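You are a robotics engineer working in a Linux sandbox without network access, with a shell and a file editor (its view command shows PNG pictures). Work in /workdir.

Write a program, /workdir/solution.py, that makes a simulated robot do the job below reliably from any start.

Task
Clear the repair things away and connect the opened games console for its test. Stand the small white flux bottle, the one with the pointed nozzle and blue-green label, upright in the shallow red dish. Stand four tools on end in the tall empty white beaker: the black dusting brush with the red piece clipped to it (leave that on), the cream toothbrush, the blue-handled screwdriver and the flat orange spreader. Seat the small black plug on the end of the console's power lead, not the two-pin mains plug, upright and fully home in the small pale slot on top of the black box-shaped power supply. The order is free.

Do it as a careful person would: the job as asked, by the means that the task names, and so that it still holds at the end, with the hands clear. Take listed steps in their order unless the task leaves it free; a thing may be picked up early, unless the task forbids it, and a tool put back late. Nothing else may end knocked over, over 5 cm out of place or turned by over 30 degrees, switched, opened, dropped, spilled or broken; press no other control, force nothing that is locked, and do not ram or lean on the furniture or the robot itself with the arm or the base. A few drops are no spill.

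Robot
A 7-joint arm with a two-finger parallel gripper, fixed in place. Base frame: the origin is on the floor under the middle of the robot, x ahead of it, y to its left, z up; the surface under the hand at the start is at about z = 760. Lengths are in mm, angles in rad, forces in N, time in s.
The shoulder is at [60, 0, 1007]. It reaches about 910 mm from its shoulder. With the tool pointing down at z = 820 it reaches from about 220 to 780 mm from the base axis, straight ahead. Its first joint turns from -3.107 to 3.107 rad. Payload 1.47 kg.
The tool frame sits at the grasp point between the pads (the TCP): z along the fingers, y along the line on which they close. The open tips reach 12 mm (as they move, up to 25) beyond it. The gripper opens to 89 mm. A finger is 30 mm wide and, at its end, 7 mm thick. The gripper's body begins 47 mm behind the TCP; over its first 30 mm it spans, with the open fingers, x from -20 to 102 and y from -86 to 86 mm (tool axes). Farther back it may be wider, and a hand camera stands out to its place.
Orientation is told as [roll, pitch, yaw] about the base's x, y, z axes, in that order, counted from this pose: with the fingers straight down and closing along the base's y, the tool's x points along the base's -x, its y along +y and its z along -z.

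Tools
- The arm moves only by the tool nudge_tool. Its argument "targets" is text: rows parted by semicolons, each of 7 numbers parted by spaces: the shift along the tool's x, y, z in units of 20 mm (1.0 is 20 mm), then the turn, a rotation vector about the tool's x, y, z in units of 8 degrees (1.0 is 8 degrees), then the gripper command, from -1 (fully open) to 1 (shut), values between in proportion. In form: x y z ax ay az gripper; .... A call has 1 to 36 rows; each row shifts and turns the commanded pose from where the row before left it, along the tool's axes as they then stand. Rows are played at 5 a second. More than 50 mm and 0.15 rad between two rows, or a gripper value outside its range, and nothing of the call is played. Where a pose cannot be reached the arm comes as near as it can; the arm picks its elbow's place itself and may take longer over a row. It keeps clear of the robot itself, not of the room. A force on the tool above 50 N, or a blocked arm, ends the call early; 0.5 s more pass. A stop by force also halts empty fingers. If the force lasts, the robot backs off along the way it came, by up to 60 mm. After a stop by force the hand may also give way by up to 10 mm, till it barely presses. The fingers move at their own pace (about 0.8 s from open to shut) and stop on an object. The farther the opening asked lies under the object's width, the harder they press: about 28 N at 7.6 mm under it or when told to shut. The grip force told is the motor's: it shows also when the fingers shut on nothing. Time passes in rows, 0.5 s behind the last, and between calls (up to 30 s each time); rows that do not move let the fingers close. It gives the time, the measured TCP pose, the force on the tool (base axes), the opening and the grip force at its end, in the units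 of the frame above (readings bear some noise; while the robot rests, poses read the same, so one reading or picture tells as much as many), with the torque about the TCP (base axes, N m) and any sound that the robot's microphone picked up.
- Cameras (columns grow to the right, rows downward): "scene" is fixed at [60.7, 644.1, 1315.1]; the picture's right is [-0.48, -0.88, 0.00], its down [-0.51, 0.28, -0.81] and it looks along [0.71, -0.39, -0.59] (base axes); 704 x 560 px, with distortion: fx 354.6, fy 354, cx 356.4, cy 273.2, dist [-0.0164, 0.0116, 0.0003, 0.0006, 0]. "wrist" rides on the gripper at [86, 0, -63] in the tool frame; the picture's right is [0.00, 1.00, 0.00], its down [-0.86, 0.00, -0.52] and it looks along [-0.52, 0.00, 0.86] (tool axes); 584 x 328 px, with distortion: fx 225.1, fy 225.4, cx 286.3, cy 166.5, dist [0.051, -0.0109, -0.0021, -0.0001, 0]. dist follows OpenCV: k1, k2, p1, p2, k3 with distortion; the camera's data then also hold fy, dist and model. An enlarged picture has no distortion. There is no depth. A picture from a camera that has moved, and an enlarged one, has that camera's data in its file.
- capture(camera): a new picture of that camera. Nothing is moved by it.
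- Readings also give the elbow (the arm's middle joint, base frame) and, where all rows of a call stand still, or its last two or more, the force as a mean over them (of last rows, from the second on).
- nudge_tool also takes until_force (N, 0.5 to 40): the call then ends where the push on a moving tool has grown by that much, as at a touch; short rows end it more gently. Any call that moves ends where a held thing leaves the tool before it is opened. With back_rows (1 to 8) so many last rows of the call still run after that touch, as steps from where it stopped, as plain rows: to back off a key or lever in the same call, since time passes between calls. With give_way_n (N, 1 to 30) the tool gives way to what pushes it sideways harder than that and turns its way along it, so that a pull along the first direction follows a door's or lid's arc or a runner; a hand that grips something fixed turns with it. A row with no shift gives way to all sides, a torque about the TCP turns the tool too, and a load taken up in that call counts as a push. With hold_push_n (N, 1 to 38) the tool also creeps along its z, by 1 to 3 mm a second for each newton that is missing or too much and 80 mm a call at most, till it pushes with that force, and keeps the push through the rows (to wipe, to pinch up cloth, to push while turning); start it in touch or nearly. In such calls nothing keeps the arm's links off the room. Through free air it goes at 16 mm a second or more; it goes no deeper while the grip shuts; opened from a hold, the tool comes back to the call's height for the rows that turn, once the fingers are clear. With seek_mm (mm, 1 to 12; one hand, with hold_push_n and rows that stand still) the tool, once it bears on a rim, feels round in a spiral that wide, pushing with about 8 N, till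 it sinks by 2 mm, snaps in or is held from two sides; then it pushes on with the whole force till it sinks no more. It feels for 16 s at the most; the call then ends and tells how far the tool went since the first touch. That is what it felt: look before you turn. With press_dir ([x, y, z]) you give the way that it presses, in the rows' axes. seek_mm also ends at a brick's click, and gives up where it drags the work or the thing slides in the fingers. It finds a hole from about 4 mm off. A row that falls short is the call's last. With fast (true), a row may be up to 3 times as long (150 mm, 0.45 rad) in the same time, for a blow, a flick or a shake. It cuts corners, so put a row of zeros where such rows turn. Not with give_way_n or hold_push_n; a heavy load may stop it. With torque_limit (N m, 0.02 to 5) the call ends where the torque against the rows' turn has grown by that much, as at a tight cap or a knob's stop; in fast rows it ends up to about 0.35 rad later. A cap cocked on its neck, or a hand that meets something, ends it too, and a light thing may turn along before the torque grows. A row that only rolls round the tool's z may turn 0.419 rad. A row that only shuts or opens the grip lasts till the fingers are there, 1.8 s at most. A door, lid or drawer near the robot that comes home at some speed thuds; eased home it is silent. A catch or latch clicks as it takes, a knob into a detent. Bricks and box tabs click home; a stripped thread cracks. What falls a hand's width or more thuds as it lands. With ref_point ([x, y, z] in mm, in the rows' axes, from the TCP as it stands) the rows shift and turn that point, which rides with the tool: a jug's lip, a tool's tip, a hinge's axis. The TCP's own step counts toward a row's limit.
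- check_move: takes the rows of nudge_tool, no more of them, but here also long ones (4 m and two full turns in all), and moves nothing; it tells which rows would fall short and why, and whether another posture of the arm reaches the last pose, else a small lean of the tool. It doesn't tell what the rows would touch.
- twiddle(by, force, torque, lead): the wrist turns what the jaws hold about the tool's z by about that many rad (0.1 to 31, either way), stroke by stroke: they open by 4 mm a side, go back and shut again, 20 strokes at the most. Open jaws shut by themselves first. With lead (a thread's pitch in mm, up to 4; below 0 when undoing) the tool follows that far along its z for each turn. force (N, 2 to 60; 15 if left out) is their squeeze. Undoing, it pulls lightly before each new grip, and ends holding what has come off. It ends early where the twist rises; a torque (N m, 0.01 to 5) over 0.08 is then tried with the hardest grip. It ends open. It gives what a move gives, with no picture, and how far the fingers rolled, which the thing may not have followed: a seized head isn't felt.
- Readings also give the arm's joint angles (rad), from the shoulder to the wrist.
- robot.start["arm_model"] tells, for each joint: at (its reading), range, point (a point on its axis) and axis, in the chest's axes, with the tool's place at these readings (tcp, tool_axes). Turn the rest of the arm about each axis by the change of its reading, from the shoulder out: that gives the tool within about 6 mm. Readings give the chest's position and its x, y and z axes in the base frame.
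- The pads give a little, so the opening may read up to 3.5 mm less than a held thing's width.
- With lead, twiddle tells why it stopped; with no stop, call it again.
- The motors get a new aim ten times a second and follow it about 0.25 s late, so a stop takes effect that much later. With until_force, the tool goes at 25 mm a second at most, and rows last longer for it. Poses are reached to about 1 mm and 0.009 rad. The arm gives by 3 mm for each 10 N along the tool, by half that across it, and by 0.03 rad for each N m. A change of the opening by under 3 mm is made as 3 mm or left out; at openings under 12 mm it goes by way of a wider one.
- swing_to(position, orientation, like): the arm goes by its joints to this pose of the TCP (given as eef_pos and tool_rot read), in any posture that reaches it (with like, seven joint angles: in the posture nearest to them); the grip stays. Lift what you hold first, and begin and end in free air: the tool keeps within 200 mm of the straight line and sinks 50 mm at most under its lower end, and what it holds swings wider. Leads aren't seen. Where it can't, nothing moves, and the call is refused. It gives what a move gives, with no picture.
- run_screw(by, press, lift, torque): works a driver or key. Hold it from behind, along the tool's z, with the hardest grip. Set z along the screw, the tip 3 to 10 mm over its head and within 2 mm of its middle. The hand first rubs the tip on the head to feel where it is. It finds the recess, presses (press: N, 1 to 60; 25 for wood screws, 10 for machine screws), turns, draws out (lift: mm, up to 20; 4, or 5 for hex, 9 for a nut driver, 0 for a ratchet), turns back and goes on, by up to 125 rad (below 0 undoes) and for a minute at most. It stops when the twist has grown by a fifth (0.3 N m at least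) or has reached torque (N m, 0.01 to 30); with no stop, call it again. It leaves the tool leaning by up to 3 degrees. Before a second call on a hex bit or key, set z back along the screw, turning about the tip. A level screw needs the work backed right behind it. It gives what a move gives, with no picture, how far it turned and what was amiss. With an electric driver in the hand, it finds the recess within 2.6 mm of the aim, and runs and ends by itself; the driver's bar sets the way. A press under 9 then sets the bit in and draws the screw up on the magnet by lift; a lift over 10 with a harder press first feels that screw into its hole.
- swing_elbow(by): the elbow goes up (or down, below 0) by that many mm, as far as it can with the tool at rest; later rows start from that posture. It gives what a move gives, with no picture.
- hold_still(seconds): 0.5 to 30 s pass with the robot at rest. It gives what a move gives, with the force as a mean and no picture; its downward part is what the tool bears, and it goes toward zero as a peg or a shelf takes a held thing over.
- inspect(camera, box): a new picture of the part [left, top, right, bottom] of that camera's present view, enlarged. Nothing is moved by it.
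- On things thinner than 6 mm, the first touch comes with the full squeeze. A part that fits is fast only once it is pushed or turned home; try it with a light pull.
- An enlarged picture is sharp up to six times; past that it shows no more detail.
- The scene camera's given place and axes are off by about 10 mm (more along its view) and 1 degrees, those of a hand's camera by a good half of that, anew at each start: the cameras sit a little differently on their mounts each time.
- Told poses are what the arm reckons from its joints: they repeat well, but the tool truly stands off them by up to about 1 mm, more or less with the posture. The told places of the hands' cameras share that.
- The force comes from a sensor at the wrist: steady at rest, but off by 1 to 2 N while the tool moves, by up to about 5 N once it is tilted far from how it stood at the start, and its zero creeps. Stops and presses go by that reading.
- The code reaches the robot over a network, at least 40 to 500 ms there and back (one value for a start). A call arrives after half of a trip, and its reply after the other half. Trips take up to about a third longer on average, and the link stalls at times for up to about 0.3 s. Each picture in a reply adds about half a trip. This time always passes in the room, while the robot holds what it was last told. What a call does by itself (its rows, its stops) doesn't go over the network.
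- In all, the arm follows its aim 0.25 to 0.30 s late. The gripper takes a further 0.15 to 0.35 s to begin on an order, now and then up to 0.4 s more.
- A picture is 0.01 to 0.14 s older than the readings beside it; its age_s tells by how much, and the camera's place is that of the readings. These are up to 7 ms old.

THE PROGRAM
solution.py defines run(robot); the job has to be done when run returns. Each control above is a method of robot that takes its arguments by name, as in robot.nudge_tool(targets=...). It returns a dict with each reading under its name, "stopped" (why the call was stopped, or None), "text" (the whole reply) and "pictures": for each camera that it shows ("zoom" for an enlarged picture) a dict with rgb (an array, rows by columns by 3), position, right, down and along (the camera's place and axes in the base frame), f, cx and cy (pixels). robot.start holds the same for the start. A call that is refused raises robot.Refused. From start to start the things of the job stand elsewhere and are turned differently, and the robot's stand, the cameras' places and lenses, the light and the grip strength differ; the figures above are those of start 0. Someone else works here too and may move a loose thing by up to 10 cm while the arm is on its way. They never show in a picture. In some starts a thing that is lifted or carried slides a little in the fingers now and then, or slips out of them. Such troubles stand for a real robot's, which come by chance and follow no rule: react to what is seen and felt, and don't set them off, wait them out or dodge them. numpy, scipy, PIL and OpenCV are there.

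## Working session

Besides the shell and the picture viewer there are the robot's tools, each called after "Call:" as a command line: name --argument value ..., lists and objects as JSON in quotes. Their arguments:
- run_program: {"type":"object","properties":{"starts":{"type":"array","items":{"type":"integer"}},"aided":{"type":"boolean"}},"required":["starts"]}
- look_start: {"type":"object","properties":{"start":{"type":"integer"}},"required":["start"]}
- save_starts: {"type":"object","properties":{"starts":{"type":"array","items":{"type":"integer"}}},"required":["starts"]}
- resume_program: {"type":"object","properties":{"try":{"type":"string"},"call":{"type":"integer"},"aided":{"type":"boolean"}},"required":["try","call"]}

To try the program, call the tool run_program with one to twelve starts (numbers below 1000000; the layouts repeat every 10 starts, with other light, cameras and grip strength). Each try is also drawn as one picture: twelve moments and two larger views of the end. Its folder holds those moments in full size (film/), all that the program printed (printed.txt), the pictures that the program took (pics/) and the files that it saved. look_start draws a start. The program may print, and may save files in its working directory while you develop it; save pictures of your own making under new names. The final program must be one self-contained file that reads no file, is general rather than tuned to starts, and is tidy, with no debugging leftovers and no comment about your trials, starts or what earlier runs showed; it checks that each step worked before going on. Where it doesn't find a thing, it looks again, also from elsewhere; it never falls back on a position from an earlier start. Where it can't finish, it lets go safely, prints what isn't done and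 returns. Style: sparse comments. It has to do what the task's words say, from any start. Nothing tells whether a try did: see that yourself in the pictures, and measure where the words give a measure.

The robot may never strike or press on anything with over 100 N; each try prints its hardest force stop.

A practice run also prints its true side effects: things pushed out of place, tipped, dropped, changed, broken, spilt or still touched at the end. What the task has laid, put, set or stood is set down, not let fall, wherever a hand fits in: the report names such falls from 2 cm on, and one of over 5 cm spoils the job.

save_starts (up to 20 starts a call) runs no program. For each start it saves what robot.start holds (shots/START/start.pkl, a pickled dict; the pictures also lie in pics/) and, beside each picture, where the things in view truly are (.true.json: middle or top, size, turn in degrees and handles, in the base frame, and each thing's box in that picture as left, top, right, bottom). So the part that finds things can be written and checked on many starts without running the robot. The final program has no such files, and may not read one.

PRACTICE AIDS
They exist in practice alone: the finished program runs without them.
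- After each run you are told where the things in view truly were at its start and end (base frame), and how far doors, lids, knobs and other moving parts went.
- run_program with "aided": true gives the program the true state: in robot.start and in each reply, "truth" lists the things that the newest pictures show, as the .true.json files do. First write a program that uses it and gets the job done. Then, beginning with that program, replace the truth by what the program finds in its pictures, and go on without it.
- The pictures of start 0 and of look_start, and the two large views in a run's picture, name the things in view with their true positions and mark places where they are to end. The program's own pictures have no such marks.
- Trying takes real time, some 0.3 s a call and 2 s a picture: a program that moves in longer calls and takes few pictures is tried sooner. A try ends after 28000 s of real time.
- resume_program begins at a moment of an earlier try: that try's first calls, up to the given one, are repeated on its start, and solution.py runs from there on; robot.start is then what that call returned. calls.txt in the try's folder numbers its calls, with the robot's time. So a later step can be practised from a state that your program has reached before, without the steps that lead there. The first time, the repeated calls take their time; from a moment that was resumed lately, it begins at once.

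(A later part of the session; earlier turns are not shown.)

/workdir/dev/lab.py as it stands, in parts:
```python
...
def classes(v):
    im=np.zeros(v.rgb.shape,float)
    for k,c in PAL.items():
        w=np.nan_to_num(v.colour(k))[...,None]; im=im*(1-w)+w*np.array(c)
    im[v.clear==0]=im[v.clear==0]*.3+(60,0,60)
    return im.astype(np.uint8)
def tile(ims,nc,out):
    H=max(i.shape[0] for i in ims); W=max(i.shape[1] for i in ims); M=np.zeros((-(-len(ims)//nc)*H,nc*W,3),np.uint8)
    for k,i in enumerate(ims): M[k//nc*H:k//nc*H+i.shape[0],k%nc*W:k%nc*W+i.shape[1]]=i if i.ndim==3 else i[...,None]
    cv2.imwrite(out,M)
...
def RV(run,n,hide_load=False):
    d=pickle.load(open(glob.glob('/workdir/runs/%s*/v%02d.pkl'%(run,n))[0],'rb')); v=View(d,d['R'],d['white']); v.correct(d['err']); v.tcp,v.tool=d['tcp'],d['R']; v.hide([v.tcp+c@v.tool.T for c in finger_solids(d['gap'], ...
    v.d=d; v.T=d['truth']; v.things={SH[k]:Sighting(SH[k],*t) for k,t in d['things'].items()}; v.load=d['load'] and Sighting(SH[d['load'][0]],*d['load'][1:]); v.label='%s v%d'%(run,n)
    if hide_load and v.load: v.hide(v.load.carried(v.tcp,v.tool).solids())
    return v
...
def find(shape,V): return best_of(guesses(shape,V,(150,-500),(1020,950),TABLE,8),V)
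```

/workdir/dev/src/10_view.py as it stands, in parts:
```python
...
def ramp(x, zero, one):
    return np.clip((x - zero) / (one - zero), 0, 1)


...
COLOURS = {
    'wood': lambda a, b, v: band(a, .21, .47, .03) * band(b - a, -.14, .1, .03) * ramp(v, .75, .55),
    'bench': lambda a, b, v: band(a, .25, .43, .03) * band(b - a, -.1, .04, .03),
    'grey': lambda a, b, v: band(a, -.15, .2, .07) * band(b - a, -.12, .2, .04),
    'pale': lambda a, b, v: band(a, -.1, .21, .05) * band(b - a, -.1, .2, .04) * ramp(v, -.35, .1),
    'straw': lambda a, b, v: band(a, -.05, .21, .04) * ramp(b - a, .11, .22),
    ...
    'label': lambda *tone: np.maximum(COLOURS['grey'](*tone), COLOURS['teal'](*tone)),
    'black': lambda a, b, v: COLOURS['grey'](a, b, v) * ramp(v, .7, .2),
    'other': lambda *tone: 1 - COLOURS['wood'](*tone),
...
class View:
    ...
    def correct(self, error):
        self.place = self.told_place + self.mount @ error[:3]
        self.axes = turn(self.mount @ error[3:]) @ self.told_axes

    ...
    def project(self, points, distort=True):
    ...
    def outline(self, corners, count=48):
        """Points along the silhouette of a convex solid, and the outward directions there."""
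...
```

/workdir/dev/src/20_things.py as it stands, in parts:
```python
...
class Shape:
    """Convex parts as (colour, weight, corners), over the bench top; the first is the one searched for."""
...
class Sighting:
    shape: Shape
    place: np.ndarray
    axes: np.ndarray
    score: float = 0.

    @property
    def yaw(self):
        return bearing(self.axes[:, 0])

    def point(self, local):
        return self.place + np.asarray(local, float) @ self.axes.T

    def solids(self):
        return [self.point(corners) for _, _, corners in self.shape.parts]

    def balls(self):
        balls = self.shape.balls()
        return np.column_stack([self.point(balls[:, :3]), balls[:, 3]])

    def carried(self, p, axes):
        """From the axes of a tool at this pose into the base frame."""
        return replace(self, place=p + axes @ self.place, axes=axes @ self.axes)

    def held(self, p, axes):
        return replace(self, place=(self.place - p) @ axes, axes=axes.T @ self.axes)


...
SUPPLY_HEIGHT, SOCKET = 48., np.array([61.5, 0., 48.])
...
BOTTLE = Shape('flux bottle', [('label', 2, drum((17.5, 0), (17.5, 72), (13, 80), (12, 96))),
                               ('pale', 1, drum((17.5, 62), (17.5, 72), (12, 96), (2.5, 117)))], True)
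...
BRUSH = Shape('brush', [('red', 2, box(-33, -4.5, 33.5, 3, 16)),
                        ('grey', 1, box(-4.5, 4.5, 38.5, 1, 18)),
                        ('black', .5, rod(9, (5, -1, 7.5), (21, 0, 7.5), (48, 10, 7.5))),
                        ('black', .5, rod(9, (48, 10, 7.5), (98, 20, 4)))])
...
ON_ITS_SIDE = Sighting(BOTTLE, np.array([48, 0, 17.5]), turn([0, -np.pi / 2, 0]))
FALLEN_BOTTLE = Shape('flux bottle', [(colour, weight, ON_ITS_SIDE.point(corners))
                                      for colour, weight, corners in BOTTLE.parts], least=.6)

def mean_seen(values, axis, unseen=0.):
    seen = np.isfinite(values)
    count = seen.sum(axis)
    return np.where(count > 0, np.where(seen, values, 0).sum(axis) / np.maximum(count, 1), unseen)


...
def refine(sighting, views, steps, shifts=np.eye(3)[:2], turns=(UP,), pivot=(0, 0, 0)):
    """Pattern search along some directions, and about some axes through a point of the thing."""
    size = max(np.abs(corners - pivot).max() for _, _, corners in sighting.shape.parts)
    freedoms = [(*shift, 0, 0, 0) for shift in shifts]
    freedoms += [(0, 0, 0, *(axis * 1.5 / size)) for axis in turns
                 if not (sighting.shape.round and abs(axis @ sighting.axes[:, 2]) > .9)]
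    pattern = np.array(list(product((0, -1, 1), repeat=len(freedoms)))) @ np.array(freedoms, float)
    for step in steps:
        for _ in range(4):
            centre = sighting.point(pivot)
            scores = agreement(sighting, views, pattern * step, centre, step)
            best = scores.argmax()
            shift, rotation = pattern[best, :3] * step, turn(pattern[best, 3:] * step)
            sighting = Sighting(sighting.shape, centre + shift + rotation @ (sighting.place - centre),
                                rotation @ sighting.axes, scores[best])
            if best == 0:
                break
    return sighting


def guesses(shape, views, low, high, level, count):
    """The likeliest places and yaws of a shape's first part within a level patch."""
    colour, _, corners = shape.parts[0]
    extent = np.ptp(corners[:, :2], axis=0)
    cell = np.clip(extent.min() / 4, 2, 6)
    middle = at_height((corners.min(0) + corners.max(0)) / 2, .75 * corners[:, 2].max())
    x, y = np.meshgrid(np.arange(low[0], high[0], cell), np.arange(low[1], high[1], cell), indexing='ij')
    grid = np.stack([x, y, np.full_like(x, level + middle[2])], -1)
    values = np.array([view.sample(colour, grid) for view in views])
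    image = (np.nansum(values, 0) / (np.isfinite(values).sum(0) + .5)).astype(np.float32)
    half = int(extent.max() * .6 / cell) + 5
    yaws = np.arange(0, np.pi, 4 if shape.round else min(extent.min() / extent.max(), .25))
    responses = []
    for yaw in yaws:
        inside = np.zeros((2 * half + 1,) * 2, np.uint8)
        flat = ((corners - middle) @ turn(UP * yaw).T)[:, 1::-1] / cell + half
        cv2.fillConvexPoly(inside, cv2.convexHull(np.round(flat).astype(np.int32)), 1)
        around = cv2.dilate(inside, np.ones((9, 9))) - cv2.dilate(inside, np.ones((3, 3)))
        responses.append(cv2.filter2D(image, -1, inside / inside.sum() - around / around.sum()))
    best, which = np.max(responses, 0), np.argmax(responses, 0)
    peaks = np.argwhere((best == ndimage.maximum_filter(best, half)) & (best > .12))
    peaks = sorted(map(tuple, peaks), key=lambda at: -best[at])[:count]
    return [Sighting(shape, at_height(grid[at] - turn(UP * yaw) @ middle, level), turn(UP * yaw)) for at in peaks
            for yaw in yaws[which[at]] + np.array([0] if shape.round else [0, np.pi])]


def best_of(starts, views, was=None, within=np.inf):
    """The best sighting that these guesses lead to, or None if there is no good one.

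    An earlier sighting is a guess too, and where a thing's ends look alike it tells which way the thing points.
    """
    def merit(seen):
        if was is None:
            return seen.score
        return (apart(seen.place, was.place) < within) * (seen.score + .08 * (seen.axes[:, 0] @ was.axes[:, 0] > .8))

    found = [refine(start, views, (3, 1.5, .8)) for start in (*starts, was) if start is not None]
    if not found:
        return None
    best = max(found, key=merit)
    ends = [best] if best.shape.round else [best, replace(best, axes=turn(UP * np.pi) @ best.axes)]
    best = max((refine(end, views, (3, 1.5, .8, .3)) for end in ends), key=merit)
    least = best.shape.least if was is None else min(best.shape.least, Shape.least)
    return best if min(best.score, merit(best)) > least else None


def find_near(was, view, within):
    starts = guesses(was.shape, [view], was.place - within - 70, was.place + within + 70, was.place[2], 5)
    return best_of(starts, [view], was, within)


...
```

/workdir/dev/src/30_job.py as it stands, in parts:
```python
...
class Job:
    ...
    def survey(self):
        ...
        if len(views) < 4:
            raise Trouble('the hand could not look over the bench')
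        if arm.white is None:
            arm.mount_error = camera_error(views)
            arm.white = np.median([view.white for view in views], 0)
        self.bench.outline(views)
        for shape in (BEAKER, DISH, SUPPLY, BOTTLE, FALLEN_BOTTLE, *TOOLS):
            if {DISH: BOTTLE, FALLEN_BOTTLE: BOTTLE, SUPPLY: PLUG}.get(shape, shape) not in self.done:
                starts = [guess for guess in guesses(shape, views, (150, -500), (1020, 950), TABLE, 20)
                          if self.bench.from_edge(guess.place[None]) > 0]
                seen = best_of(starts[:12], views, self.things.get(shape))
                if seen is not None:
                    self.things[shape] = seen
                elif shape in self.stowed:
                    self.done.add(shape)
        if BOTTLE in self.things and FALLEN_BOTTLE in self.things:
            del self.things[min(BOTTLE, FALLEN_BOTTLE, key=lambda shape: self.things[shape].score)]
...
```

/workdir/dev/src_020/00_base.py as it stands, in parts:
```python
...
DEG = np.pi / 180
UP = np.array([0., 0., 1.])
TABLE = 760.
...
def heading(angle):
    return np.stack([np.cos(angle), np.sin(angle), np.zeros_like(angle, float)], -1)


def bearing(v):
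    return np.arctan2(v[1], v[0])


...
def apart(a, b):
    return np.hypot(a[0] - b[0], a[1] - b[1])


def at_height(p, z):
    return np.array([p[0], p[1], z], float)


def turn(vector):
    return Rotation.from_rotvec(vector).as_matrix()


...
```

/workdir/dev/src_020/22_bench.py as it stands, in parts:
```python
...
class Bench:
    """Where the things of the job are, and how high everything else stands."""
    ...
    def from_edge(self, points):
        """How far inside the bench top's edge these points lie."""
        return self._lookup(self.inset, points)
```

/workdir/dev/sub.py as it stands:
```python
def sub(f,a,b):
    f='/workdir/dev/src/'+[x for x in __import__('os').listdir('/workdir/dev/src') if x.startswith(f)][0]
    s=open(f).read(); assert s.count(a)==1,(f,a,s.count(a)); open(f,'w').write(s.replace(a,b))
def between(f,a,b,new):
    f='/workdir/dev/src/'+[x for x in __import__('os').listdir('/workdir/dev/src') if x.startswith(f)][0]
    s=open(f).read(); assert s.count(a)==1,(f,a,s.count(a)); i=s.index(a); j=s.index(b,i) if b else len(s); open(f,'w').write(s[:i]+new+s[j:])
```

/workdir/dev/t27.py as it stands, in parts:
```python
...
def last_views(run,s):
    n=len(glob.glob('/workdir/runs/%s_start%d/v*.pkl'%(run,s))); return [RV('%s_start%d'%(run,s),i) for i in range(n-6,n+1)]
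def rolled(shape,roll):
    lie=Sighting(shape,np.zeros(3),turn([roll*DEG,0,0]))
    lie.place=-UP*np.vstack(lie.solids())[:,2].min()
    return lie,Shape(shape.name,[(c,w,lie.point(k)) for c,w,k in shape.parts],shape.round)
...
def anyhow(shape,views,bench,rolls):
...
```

View /workdir/v/m.png

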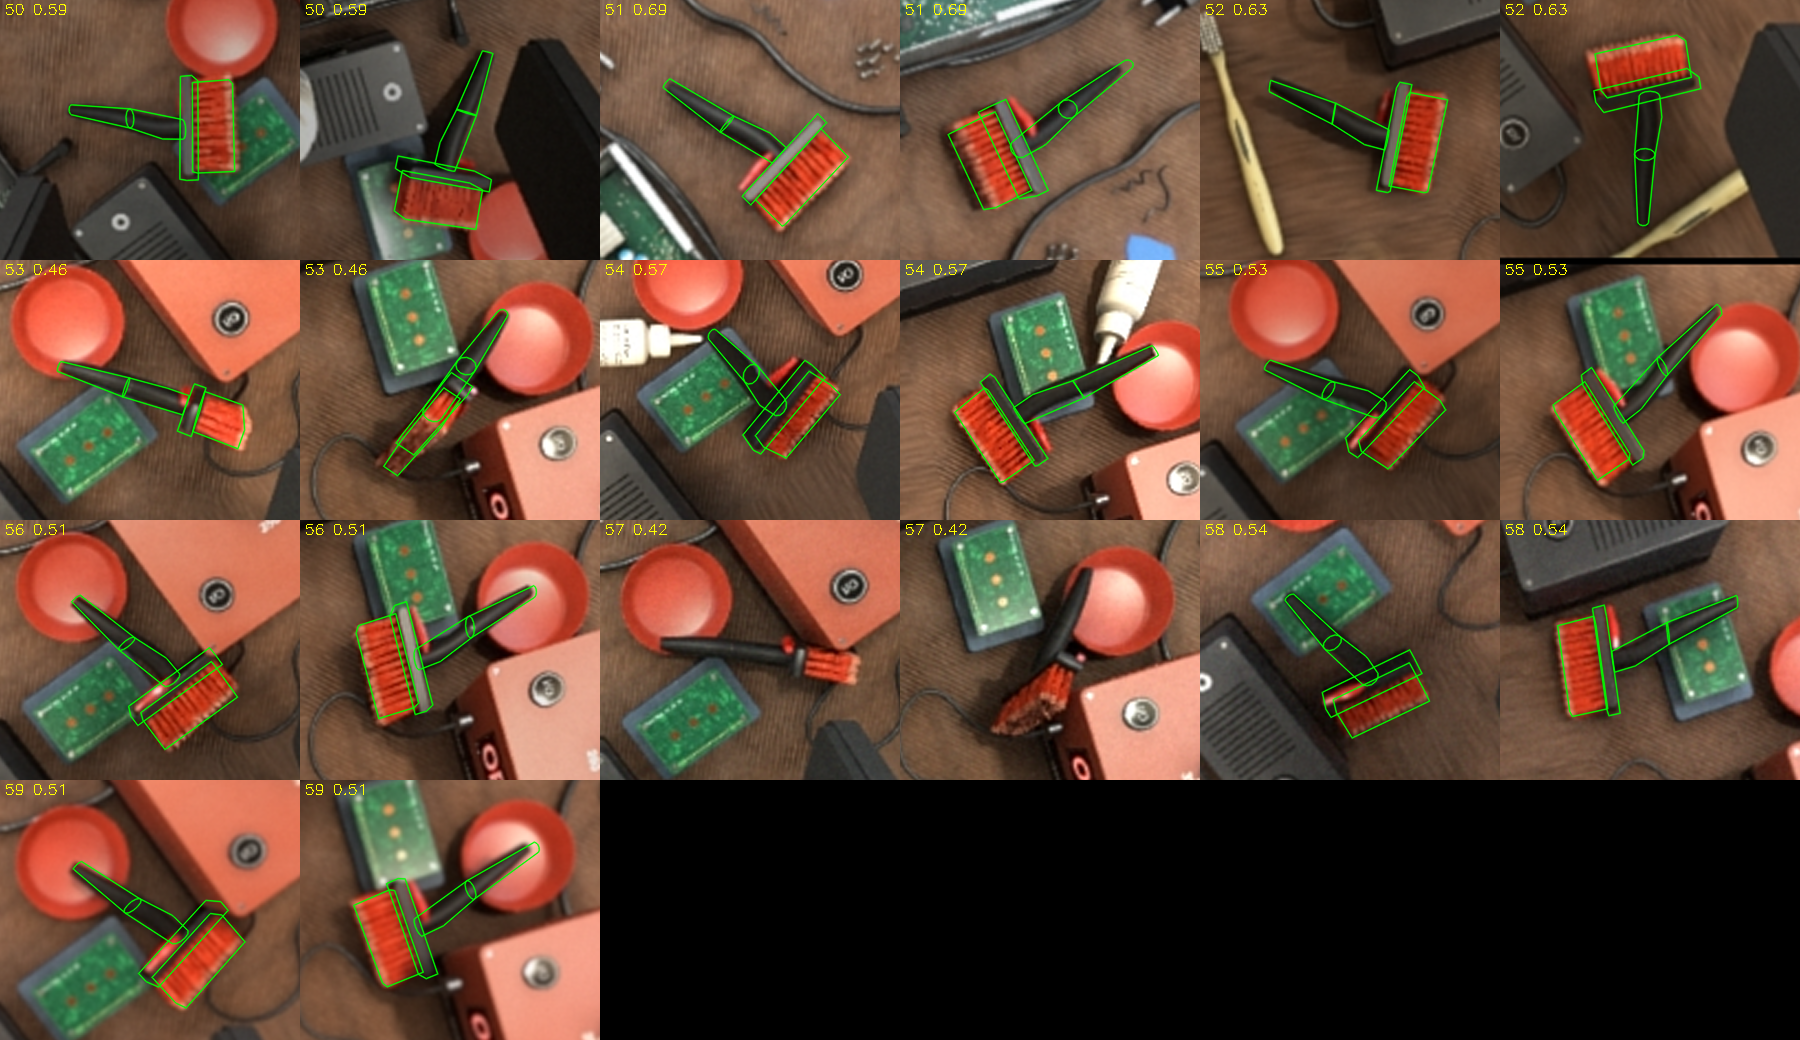

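```bash
cd /workdir; cat > dev/t28.py <<'E'
exec(open('/workdir/dev/t27.py').read().split("if __name__")[0])
ims=[]
for s in (50,51,53,59):
    V=last_views('024',s); c=np.array(V[-1].T['flux bottle']['centre'],float)
    sc=[np.linalg.norm(c-v.place)+(0 if (40<v.project(c)[0]<544) and (40<v.project(c)[1]<290) else 1e3) for v in V]
    for i in np.argsort(sc)[:3]:
        v=V[i]; px=v.project(c); M=np.array([[2.2,0,150-2.2*px[0]],[0,2.2,130-2.2*px[1]]])
        ims.append(cv2.warpAffine(v.rgb[...,::-1],M,(300,260),flags=cv2.INTER_CUBIC))
        ims.append(cv2.warpAffine(classes(v),M,(300,260),flags=cv2.INTER_NEAREST))
tile(ims,6,'/workdir/v/m.png')
E
python3 dev/t28.py
```

```text
(no output)
```

View /workdir/v/m.png

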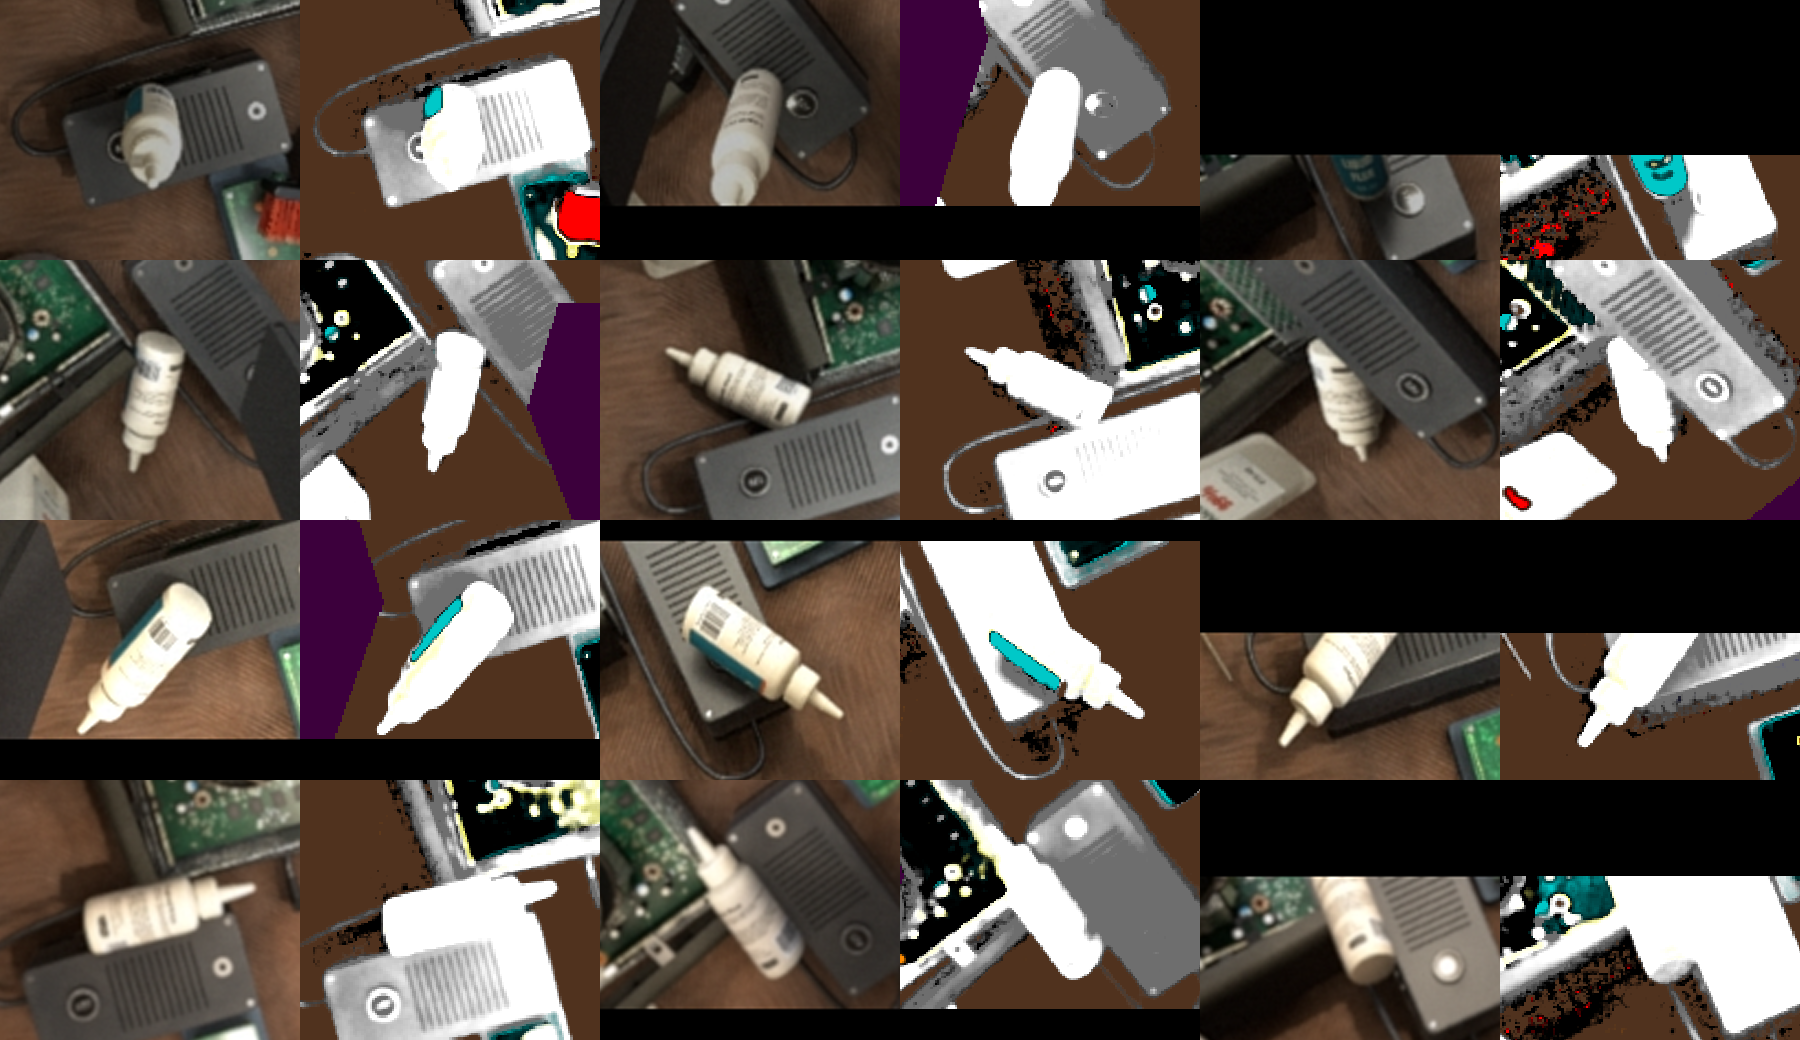

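```bash
cd /workdir; cat > dev/t29.py <<'E'
exec(open('/workdir/dev/t27.py').read().split("if __name__")[0])
import sys
lo,hi,base=map(float,sys.argv[1:4])
COLOURS['white']=lambda a,b,v: COLOURS['grey'](a,b,v)*(base+(1-base)*ramp(v,lo,hi))
COLOURS['label2']=lambda *t: np.maximum(COLOURS['white'](*t),COLOURS['teal'](*t))
def variant(sh): return Shape(sh.name,[(c,w,k) for c,(_,w,k) in zip(('label2','white'),sh.parts)],sh.round,least=.1)
B2,F2=variant(BOTTLE),variant(FALLEN_BOTTLE)
def job(a):
    run,s=a
    V=last_views(run,s); b=Bench(); b.outline(V); T=V[-1].T['flux bottle']; c=np.array(T['centre'],float); t0=time.time()
    txt='%s %d tilt %3d '%(run,s,T['tilt'])
    for sh,m in ((B2,[0,0,43]),(F2,[5,0,17.5])):
        S,n=anyhow(sh,V,b,(0,))
        good=[x for x in S if np.linalg.norm(x.point(m)-c)<25]; bad=[x for x in S if np.linalg.norm(x.point(m)-c)>60]
        txt+=' || '+(' '.join('%.2f d%s t%.0f p%.0f'%(x.score,np.round(x.point(m)-c).astype(int),np.arccos(x.axes[2,2])/DEG,np.arcsin(x.axes[2,0])/DEG) for x in good[:1])).ljust(32)+' bad '+' '.join('%.2f %s'%(x.score,x.place.round()) for x in bad[:1]).ljust(24)
    return txt
for t in Pool(2).map(job,[('024',s) for s in (50,51,53,59,52,55,56,58)]+[('025',50),('025',51)]): print(t)
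E
export OMP_NUM_THREADS=1 OPENBLAS_NUM_THREADS=1; time python3 dev/t29.py .2 .8 .3;  python3 dev/t29.py .3 1.0 .0
```

```text
024 50 tilt   0  || 0.57 d[ 2  1 -2] t1 p1           bad 0.46 [ 783. -120.  763.] ||                                  bad 0.48 [766. -88. 797.]   
024 51 tilt  98  ||                                  bad 0.57 [ 380. -503.  846.] || 0.52 d[ 4 -4  4] t142 p9         bad 0.52 [ 355. -490.  823.]
024 53 tilt  96  ||                                  bad 0.82 [890.  75. 835.]    || 0.56 d[4 3 4] t65 p9             bad 0.48 [702. 530. 876.]   
024 59 tilt  89  ||                                  bad 0.85 [889.  18. 834.]    ||                                  bad 0.64 [953. 566. 777.]   
024 52 tilt  92  ||                                  bad 0.36 [741. 306. 808.]    || 0.56 d[ 1 -4  1] t161 p2         bad 0.51 [ 738. -155.  787.]
024 55 tilt  92  ||                                  bad 0.43 [ 830. -183.  805.] || 0.59 d[-3 -2  2] t46 p1          bad 0.51 [1024.  351.  739.]
024 56 tilt  92  ||                                  bad 0.78 [888. 106. 835.]    || 0.51 d[ 3 -1  1] t23 p3          bad                         
024 58 tilt  92  ||                                  bad 0.76 [895.  76. 826.]    || 0.56 d[ 0 -3  1] t10 p4          bad                         
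025 50 tilt   0  || 0.61 d[1 0 5] t2 p2              bad 0.43 [724. 564. 835.]    ||                                  bad 0.48 [763. -86. 788.]   
025 51 tilt   0  || 0.71 d[1 0 0] t2 p1              bad 0.56 [ 343. -543.  798.] ||                                  bad 0.52 [ 363. -494.  837.]
024 50 tilt   0  || 0.56 d[2 2 4] t2 p2              bad 0.47 [ 783. -120.  758.] ||                                  bad 0.52 [ 760. -130.  761.]
024 51 tilt  98  ||                                  bad 0.58 [ 378. -506.  842.] ||                                  bad 0.52 [ 361. -490.  829.]
024 53 tilt  96  ||                                  bad 0.33 [701. 561. 845.]    || 0.55 d[7 6 5] t15 p8             bad                         
024 59 tilt  89  || 0.44 d[11 -2  1] t70 p-21        bad 0.54 [966. 557. 783.]    || 0.47 d[2 1 9] t21 p20            bad 0.52 [ 725. -159.  743.]
024 52 tilt  92  ||                                  bad 0.41 [ 766. -163.  784.] || 0.45 d[ 0 -4  1] t175 p1         bad 0.52 [ 767. -171.  749.]
024 55 tilt  92  ||                                  bad 0.47 [ 826. -177.  808.] || 0.51 d[-5 -3  2] t20 p2          bad                         
024 56 tilt  92  ||                                  bad 0.47 [ 856. -186.  784.] || 0.42 d[ 1 -6  0] t134 p0         bad 0.47 [ 804. -181.  817.]
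024 58 tilt  92  ||                                  bad 0.33 [583. 671. 833.]    || 0.48 d[1 1 0] t10 p6             bad                         
025 50 tilt   0  || 0.52 d[3 1 0] t5 p-5             bad 0.46 [ 782. -120.  758.] ||                                  bad 0.56 [ 773. -131.  756.]
025 51 tilt   0  || 0.61 d[ 1  1 -2] t2 p2           bad 0.58 [ 382. -504.  843.] ||                                  bad 0.52 [ 364. -493.  834.]
real	0m41.817s
user	1m8.966s
sys	0m0.231s
```

```bash
cd /workdir; cat > dev/t30.py <<'E'
exec(open('/workdir/dev/t27.py').read().split("if __name__")[0])
import re
COLOURS['white']=lambda a,b,v: np.maximum(COLOURS['grey'](a,b,v)*ramp(v,0,1.),COLOURS['teal'](a,b,v))
def variants(sh):
    body,top=sh.parts[0][2],sh.parts[1][2]
    return [Shape(sh.name,p,sh.round,least=.1) for p in (sh.parts,[('white',2,body),('label',1,body),('pale',1,top)],[('white',2,body),('label',1,body),('pale',1,top),('light',.5,top)])]
def job(a):
    run,s,first=a
    V=[RV('%s_start%d'%(run,s),i) for i in range(1,8)] if first else last_views(run,s)
    if first:
        e=RV('%s_start%d'%(run,s),8).d['err']
        for v in V: v.correct(e)
    b=Bench(); b.outline(V); T=V[-1].T['flux bottle']; c=np.array(T['centre'],float)
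    txt='%s %d t%3d z%d'%(run,s,T['tilt'],c[2])
    for sh0,m in ((BOTTLE,[0,0,43]),(FALLEN_BOTTLE,[5,0,17.5])):
        txt+=' ||'
        for sh in variants(sh0):
            G=[g for g in guesses(sh,V,(150,-500),(1020,950),TABLE,20) if b.from_edge(g.place[None])>0][:12]
            S=[refine(g,V,(3,1.5,.8,.3)) for g in G]; d=[apart(x.point(m),c) for x in S]
            good=max([(x.score,k,i) for i,(x,k) in enumerate(zip(S,d)) if k<30]+[(0,0,-1)]); bad=max([x.score for x,k in zip(S,d) if k>=30]+[0])
            txt+=' %.2f(%2.0f #%d) b%.2f |'%(*good,bad)
    return txt
for t in Pool(2).map(job,[('025',s,True) for s in range(50,60)]+[('020',int(d.split('start')[1]),True) for d in sorted(glob.glob('/workdir/runs/020_*'))]+[('024',s,False) for s in range(50,60)]): print(t)
E
export OMP_NUM_THREADS=1 OPENBLAS_NUM_THREADS=1; time python3 dev/t30.py
```

```text
025 50 t  0 z803 || 0.74( 1 #1) b0.27 | 0.65( 1 #3) b0.23 | 0.65( 1 #3) b0.22 | || 0.00( 0 #-1) b0.50 | 0.26( 6 #5) b0.38 | 0.27( 5 #5) b0.35 |
025 51 t  0 z803 || 0.78( 1 #0) b0.30 | 0.69( 1 #1) b0.22 | 0.69( 1 #1) b0.22 | || 0.00( 0 #-1) b0.49 | 0.00( 0 #-1) b0.42 | 0.32(29 #11) b0.40 |
025 52 t  0 z803 || 0.81( 1 #0) b0.30 | 0.66( 1 #0) b0.27 | 0.66( 1 #0) b0.26 | || 0.00( 0 #-1) b0.47 | 0.00( 0 #-1) b0.26 | 0.00( 0 #-1) b0.28 |
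025 53 t  0 z803 || 0.86( 1 #0) b0.23 | 0.72( 1 #0) b0.27 | 0.72( 1 #0) b0.26 | || 0.35( 5 #11) b0.47 | 0.31( 4 #7) b0.37 | 0.33( 7 #7) b0.36 |
025 54 t  0 z803 || 0.62( 2 #1) b0.26 | 0.48( 1 #1) b0.25 | 0.52( 1 #1) b0.24 | || 0.00( 0 #-1) b0.46 | 0.00( 0 #-1) b0.32 | 0.00( 0 #-1) b0.30 |
025 55 t  0 z803 || 0.77( 2 #0) b0.34 | 0.63( 2 #0) b0.33 | 0.64( 2 #0) b0.34 | || 0.00( 0 #-1) b0.48 | 0.00( 0 #-1) b0.27 | 0.00( 0 #-1) b0.28 |
025 56 t  0 z803 || 0.82( 2 #0) b0.31 | 0.67( 2 #0) b0.36 | 0.68( 2 #0) b0.37 | || 0.00( 0 #-1) b0.52 | 0.00( 0 #-1) b0.37 | 0.00( 0 #-1) b0.34 |
025 57 t  0 z803 || 0.83( 2 #0) b0.23 | 0.69( 2 #0) b0.30 | 0.70( 2 #0) b0.29 | || 0.00( 0 #-1) b0.53 | 0.21(26 #9) b0.34 | 0.19(17 #8) b0.33 |
025 58 t  0 z803 || 0.76( 1 #0) b0.28 | 0.62( 1 #0) b0.26 | 0.63( 1 #0) b0.26 | || 0.00( 0 #-1) b0.44 | 0.00( 0 #-1) b0.29 | 0.00( 0 #-1) b0.31 |
025 59 t  0 z803 || 0.91( 1 #0) b0.23 | 0.77( 1 #0) b0.30 | 0.80( 1 #0) b0.30 | || 0.00( 0 #-1) b0.52 | 0.22(25 #11) b0.34 | 0.21(25 #11) b0.34 |
020 50 t  0 z803 || 0.75( 1 #1) b0.26 | 0.66( 1 #3) b0.23 | 0.65( 2 #3) b0.22 | || 0.00( 0 #-1) b0.50 | 0.26( 5 #5) b0.38 | 0.27( 6 #5) b0.35 |
020 51 t  0 z803 || 0.79( 0 #0) b0.30 | 0.69( 1 #1) b0.22 | 0.69( 1 #1) b0.22 | || 0.00( 0 #-1) b0.48 | 0.33(30 #11) b0.42 | 0.32(30 #11) b0.40 |
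020 52 t  0 z803 || 0.81( 1 #0) b0.31 | 0.66( 1 #0) b0.27 | 0.66( 1 #0) b0.26 | || 0.00( 0 #-1) b0.47 | 0.00( 0 #-1) b0.29 | 0.00( 0 #-1) b0.28 |
020 53 t  0 z803 || 0.86( 1 #0) b0.24 | 0.72( 1 #0) b0.27 | 0.72( 1 #0) b0.27 | || 0.35( 5 #11) b0.45 | 0.31( 5 #7) b0.37 | 0.33( 7 #7) b0.35 |
020 54 t  0 z803 || 0.61( 2 #1) b0.26 | 0.48( 1 #1) b0.24 | 0.52( 1 #1) b0.24 | || 0.00( 0 #-1) b0.46 | 0.00( 0 #-1) b0.32 | 0.00( 0 #-1) b0.31 |
020 55 t  0 z803 || 0.77( 2 #0) b0.35 | 0.63( 2 #0) b0.33 | 0.64( 2 #0) b0.34 | || 0.00( 0 #-1) b0.50 | 0.00( 0 #-1) b0.47 | 0.00( 0 #-1) b0.47 |
020 56 t  0 z803 || 0.82( 2 #0) b0.28 | 0.67( 2 #0) b0.33 | 0.68( 2 #0) b0.34 | || 0.00( 0 #-1) b0.51 | 0.00( 0 #-1) b0.31 | 0.00( 0 #-1) b0.32 |
020 57 t  0 z803 || 0.82( 2 #0) b0.24 | 0.68( 2 #0) b0.30 | 0.69( 2 #0) b0.30 | || 0.00( 0 #-1) b0.53 | 0.21(23 #9) b0.33 | 0.20(25 #9) b0.33 |
020 58 t  0 z803 || 0.75( 2 #0) b0.28 | 0.61( 2 #1) b0.25 | 0.62( 2 #1) b0.25 | || 0.00( 0 #-1) b0.44 | 0.00( 0 #-1) b0.29 | 0.00( 0 #-1) b0.30 |
020 59 t  0 z803 || 0.89( 1 #0) b0.22 | 0.75( 1 #0) b0.30 | 0.78( 1 #0) b0.29 | || 0.00( 0 #-1) b0.52 | 0.21(16 #11) b0.36 | 0.22(23 #11) b0.37 |
024 50 t  0 z851 || 0.00( 0 #-1) b0.27 | 0.17( 4 #0) b0.24 | 0.20( 4 #0) b0.23 | || 0.00( 0 #-1) b0.47 | 0.00( 0 #-1) b0.32 | 0.00( 0 #-1) b0.31 |
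024 51 t 98 z780 || 0.00( 0 #-1) b0.32 | 0.00( 0 #-1) b0.29 | 0.00( 0 #-1) b0.28 | || 0.45( 7 #9) b0.40 | 0.49( 5 #1) b0.32 | 0.52( 7 #1) b0.31 |
024 52 t 92 z776 || 0.00( 0 #-1) b0.26 | 0.00( 0 #-1) b0.22 | 0.00( 0 #-1) b0.24 | || 0.65( 4 #1) b0.43 | 0.58( 4 #1) b0.28 | 0.59( 4 #1) b0.30 |
024 53 t 96 z826 || 0.00( 0 #-1) b0.25 | 0.23( 3 #0) b0.19 | 0.26( 3 #0) b0.20 | || 0.00( 0 #-1) b0.48 | 0.00( 0 #-1) b0.33 | 0.00( 0 #-1) b0.32 |
024 54 t 92 z776 || 0.00( 0 #-1) b0.27 | 0.00( 0 #-1) b0.21 | 0.00( 0 #-1) b0.19 | || 0.75( 4 #0) b0.49 | 0.65( 5 #0) b0.35 | 0.67( 8 #0) b0.34 |
024 55 t 92 z776 || 0.00( 0 #-1) b0.29 | 0.00( 0 #-1) b0.21 | 0.00( 0 #-1) b0.22 | || 0.63( 3 #1) b0.47 | 0.59( 4 #1) b0.33 | 0.63( 5 #1) b0.32 |
024 56 t 92 z776 || 0.00( 0 #-1) b0.27 | 0.00( 0 #-1) b0.20 | 0.00( 0 #-1) b0.20 | || 0.62( 4 #1) b0.45 | 0.53( 3 #1) b0.34 | 0.56( 5 #1) b0.36 |
024 57 t 92 z776 || 0.00( 0 #-1) b0.29 | 0.00( 0 #-1) b0.26 | 0.00( 0 #-1) b0.28 | || 0.73( 2 #0) b0.46 | 0.66( 2 #0) b0.32 | 0.66( 3 #0) b0.32 |
024 58 t 92 z776 || 0.00( 0 #-1) b0.29 | 0.00( 0 #-1) b0.22 | 0.00( 0 #-1) b0.21 | || 0.62( 1 #5) b0.48 | 0.58( 1 #1) b0.33 | 0.60( 2 #1) b0.31 |
024 59 t 89 z809 || 0.00( 0 #-1) b0.27 | 0.17(24 #0) b0.25 | 0.22(25 #0) b0.24 | || 0.00( 0 #-1) b0.46 | 0.00( 0 #-1) b0.30 | 0.12(27 #8) b0.30 |
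real	1m16.357s
user	2m22.764s
sys	0m0.206s
```

```bash
cd /workdir; rm -rf dev/src_023; cp -r dev/src dev/src_023; cat > /tmp/e1.py <<'E'
exec(open('/workdir/dev/sub.py').read())
# colours
sub('10',"""    'black': lambda a, b, v:""","""    'white': lambda a, b, v: np.maximum(COLOURS['grey'](a, b, v) * ramp(v, 0, 1), COLOURS['teal'](a, b, v)),
    'black': lambda a, b, v:""")
# sighting
sub('20',"""    score: float = 0.

    @property
    def yaw(self):
        return bearing(self.axes[:, 0])
""","""    score: float = 0.
    tumbled: bool = False

    @property
    def yaw(self):
        return bearing(self.axes[:, 0])

    @property
    def middle(self):
        corners = np.vstack(self.solids())
        return (corners.min(0) + corners.max(0)) / 2
""")
between('20',"FALLEN_BOTTLE = Shape(","\n\ndef mean_seen","""BODY, NECK = ON_ITS_SIDE.solids()
FALLEN_BOTTLE = Shape('flux bottle', [('white', 2, BODY), ('label', 1, BODY), ('pale', 1, NECK), ('light', .5, NECK)],
                      least=.52)
""")
sub('20',"""            sighting = Sighting(sighting.shape, centre + shift + rotation @ (sighting.place - centre),
                                rotation @ sighting.axes, scores[best])
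""","""            sighting = replace(sighting, place=centre + shift + rotation @ (sighting.place - centre),
                               axes=rotation @ sighting.axes, score=scores[best])
""")
sub('20','''def guesses(shape, views, low, high, level, count):
    """The likeliest places and yaws of a shape's first part within a level patch."""
    colour, _, corners = shape.parts[0]
''','''def guesses(like, views, low, high, count):
    """The likeliest places and yaws within a patch for a thing that is as high and as tilted as this one."""
    shape, level, tilt = like.shape, like.place[2], turn(-UP * like.yaw) @ like.axes
    colour, corners = shape.parts[0][0], shape.parts[0][2] @ tilt.T
''')
sub('20',"""    return [Sighting(shape, at_height(grid[at] - turn(UP * yaw) @ middle, level), turn(UP * yaw)) for at in peaks
            for yaw in yaws[which[at]] + np.array([0] if shape.round else [0, np.pi])]
""","""    return [replace(like, place=at_height(grid[at] - turn(UP * yaw) @ middle, level), axes=turn(UP * yaw) @ tilt)
            for at in peaks for yaw in yaws[which[at]] + np.array([0] if shape.round else [0, np.pi])]
""")
sub('20',"""min(best.shape.least, Shape.least)
""","""min(best.shape.least, .3 if best.tumbled else Shape.least)
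""")
sub('20',"""    starts = guesses(was.shape, [view], was.place - within - 70, was.place + within + 70, was.place[2], 5)
    return best_of(starts, [view], was, within)
""",'''    return best_of(guesses(was, [view], was.place - within - 70, was.place + within + 70, 5), [view], was, within)


def lying(shape, roll=0., pitch=0., height=0.):
    """A thing that is rolled and pitched, with its lowest corner this high over the bench."""
    seen = Sighting(shape, np.zeros(3), Rotation.from_euler('xy', [roll, pitch]).as_matrix(), tumbled=True)
    return replace(seen, place=(TABLE + height - np.vstack(seen.solids())[:, 2].min()) * UP)


def settle(seen, views, steps):
    """Refine a sighting in every way that shows. Only the brush shows how it is rolled."""
    turns = (UP, np.cross(UP, heading(seen.yaw)), seen.axes[:, 0])[:3 if seen.shape is BRUSH else 2]
    return refine(seen, views, steps, np.eye(3), turns, seen.shape.parts[0][2].mean(0))


def tumbles(shape, views, near):
    """The likeliest poses of a thing that has fallen near a place and may lean on other things; best first."""
    rolls = np.arange(0, 360, 45) * DEG if shape is BRUSH else [0]
    pitches = (0, -.3, .3, -.6, .6, *[1.5] * (shape is FALLEN_BOTTLE))
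    found = [guess for lie in product(rolls, pitches, (0, 22, SUPPLY_HEIGHT))
             for guess in guesses(lying(shape, *lie), views, near - 200, near + 200, 3)]
    for improve, keep in ((lambda seen: refine(seen, views, (5,), turns=()), 50),
                          (lambda seen: refine(seen, views, (5, 3), np.eye(3), pivot=shape.parts[0][2].mean(0)), 8),
                          (lambda seen: settle(seen, views, (5, 3, 1.5)), 8)):
        found = sorted(map(improve, found), key=lambda seen: -seen.score)[:keep]
    return found
''')
sub('30',"guesses(shape, views, (150, -500), (1020, 950), TABLE, 20)","guesses(Sighting(shape, TABLE * UP, np.eye(3)), views, (150, -500), (1020, 950), 20)")
E
python3 /tmp/e1.py; sed -i 's/def find(shape,V): .*/def find(shape,V): return best_of(guesses(Sighting(shape,TABLE*UP,np.eye(3)),V,(150,-500),(1020,950),8),V)/' dev/lab.py
cat > dev/t31.py <<'E'
exec(open('/workdir/dev/lab.py').read())
from multiprocessing import Pool
import re,sys
cv2.setNumThreads(1)
NAMES={'brush':'dusting brush','flux bottle':'flux bottle','spreader':'paste spreader','screwdriver':'torx screwdriver','toothbrush':'toothbrush'}
def last_views(run,s):
    n=len(glob.glob('/workdir/runs/%s_start%d/v*.pkl'%(run,s))); return [RV('%s_start%d'%(run,s),i) for i in range(n-6,n+1)]
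def mid(s):
    k=np.vstack([k for _,_,k in s.shape.parts]); return s.point([5,0,17.5] if s.shape is FALLEN_BOTTLE else (k.min(0)+k.max(0))/2)
def job(a):
    run,s,shape=a; shape=globals()[shape]
    V=last_views(run,s); t0=time.time(); T=V[-1].T[NAMES[shape.name]]; c=np.array(T['centre'],float)
    m=re.search(r'DROP %s \[(.*?)\]'%shape.name,open('/workdir/runs/%s_start%d/log.txt'%(run,s)).read())
    near=np.array(m.group(1).split(),float) if m else c
    S=tumbles(shape,V,near); f=find(shape,V)
    good=[x for x in S if np.linalg.norm(mid(x)-c)<20]; bad=[x for x in S if np.linalg.norm(mid(x)-c)>40]
    return '%s %d %.0fs tilt %3d flat %.2f| '%(shape.name[:6],s,time.time()-t0,T['tilt'],f.score if f else 0)+' | '.join('%.2f d%s t%.0f p%.0f'%(x.score,np.round(mid(x)-c).astype(int),np.arccos(x.axes[2,2])/DEG,np.arcsin(x.axes[2,0])/DEG) for x in good[:1]+good[-1:])+' BAD '+' '.join('%.2f'%x.score for x in bad[:2])
if __name__=='__main__':
    jobs=[('024',s,k) for k in ('BRUSH','FALLEN_BOTTLE') for s in range(50,60)]+[('025',59,'SPREADER'),('025',55,'SPREADER'),('025',50,'SPREADER'),('025',52,'TOOTHBRUSH'),('025',56,'TOOTHBRUSH'),('025',52,'SCREWDRIVER'),('025',56,'SCREWDRIVER')]
    for t in Pool(2).imap(job,jobs): print(t,flush=True)
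E
export OMP_NUM_THREADS=1 OPENBLAS_NUM_THREADS=1; time python3 dev/t31.py
```

```text
brush 50 53s tilt 156 flat 0.00| 0.58 d[1 0 2] t156 p-10 | 0.51 d[ 6 -1 15] t156 p7 BAD 
brush 51 47s tilt   0 flat 0.68| 0.69 d[ 0 -1  1] t3 p2 | 0.55 d[-1  0  5] t175 p4 BAD 0.63
brush 52 42s tilt 173 flat 0.00| 0.63 d[ 1 -2  3] t170 p2 | 0.49 d[ 4 -1 19] t16 p16 BAD 
brush 53 45s tilt  90 flat 0.00| 0.46 d[0 2 1] t87 p-21 | 0.36 d[ 8  8 14] t92 p-1 BAD 0.36 0.36
brush 54 43s tilt 155 flat 0.00| 0.57 d[-1 -2  3] t152 p28 | 0.46 d[ 1 -2 -4] t23 p9 BAD 
brush 55 42s tilt  14 flat 0.00| 0.53 d[-1  0  2] t14 p13 | 0.45 d[-1  1 -5] t172 p3 BAD 
brush 56 40s tilt  14 flat 0.00| 0.51 d[0 1 5] t4 p3 | 0.42 d[-1 -4 14] t165 p14 BAD 
brush 57 42s tilt  90 flat 0.00| 0.44 d[-3  1  0] t90 p-22 | 0.30 d[-4  0  2] t99 p19 BAD 0.29 0.29
brush 58 39s tilt  14 flat 0.00| 0.54 d[-2 -1  1] t12 p12 | 0.43 d[-5  0 12] t156 p24 BAD 0.51
brush 59 46s tilt  16 flat 0.00| 0.50 d[-1 -2  4] t12 p3 | 0.43 d[-3 -5 18] t157 p19 BAD 
flux b 50 14s tilt   0 flat 0.00| 0.56 d[1 2 0] t90 p-90 | 0.55 d[1 1 3] t89 p-89 BAD 0.34 0.31
flux b 51 14s tilt  98 flat 0.52| 0.57 d[ 4 -3  3] t10 p10 | 0.44 d[-7  8 -1] t24 p-24 BAD 
flux b 52 14s tilt  92 flat 0.59| 0.59 d[ 0 -5  1] t2 p2 | 0.51 d[ 0  5 -1] t7 p-7 BAD 
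flux b 53 14s tilt  96 flat 0.00| 0.59 d[4 3 4] t8 p8 | 0.58 d[4 4 5] t9 p9 BAD 
flux b 54 15s tilt  92 flat 0.67| 0.67 d[5 5 3] t4 p3 | 0.66 d[5 4 1] t2 p-2 BAD 
flux b 55 15s tilt  92 flat 0.63| 0.62 d[-4 -2  1] t3 p3 | 0.51 d[10  0 -1] t15 p-15 BAD 
flux b 56 14s tilt  92 flat 0.56| 0.56 d[ 3 -3  2] t3 p3 | 0.50 d[ 6 10 -1] t15 p-15 BAD 
flux b 57 14s tilt  92 flat 0.66| 0.67 d[ 3 -1  1] t3 p3 | 0.57 d[-7 -5 -1] t8 p-8 BAD 
flux b 58 14s tilt  92 flat 0.60| 0.61 d[ 0 -3  1] t1 p1 | 0.48 d[ 4  9 -1] t14 p-14 BAD 
flux b 59 14s tilt  89 flat 0.00| 0.42 d[10 -3  4] t2 p2 | 0.41 d[-1  0  4] t0 p-0 BAD 
spread 59 7s tilt 158 flat 0.00| 0.80 d[ 0 -1  5] t20 p20 | 0.79 d[-1 -3  4] t15 p-15 BAD 
spread 55 6s tilt 106 flat 0.65| 0.76 d[ 1 -2  4] t2 p2 | 0.73 d[ 1 -2  3] t0 p0 BAD 
spread 50 7s tilt   0 flat 0.63| 0.66 d[1 1 5] t1 p1 | 0.64 d[1 2 4] t2 p-2 BAD 
toothb 52 7s tilt 170 flat 0.56| 0.67 d[1 0 4] t3 p-3 | 0.66 d[0 0 4] t3 p-3 BAD 0.55
toothb 56 7s tilt   0 flat 0.72| 0.72 d[1 2 2] t1 p-1 | 0.71 d[3 2 8] t4 p-4 BAD 
screwd 52 6s tilt   0 flat 0.69| 0.69 d[3 1 0] tnan p-0 | 0.49 d[ 6 -2 16] t18 p18 BAD 0.48 0.48
screwd 56 6s tilt 120 flat 0.69| 0.68 d[ 4 -3  0] t1 p1 | 0.66 d[ 3 -2  1] t3 p3 BAD 0.55 0.55/workdir/dev/t31.py:17: RuntimeWarning: invalid value encountered in arccos
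  return '%s %d %.0fs tilt %3d flat %.2f| '%(shape.name[:6],s,time.time()-t0,T['tilt'],f.score if f else 0)+' | '.join('%.2f d%s t%.0f p%.0f'%(x.score,np.round(mid(x)-c).astype(int),np.arccos(x.axes[2,2])/DEG,np.arcsin(x.axes[2,0])/DEG) for x in good[:1]+good[-1:])+' BAD '+' '.join('%.2f'%x.score for x in bad[:2])

real	5m16.538s
user	8m54.137s
sys	1m21.299s
```

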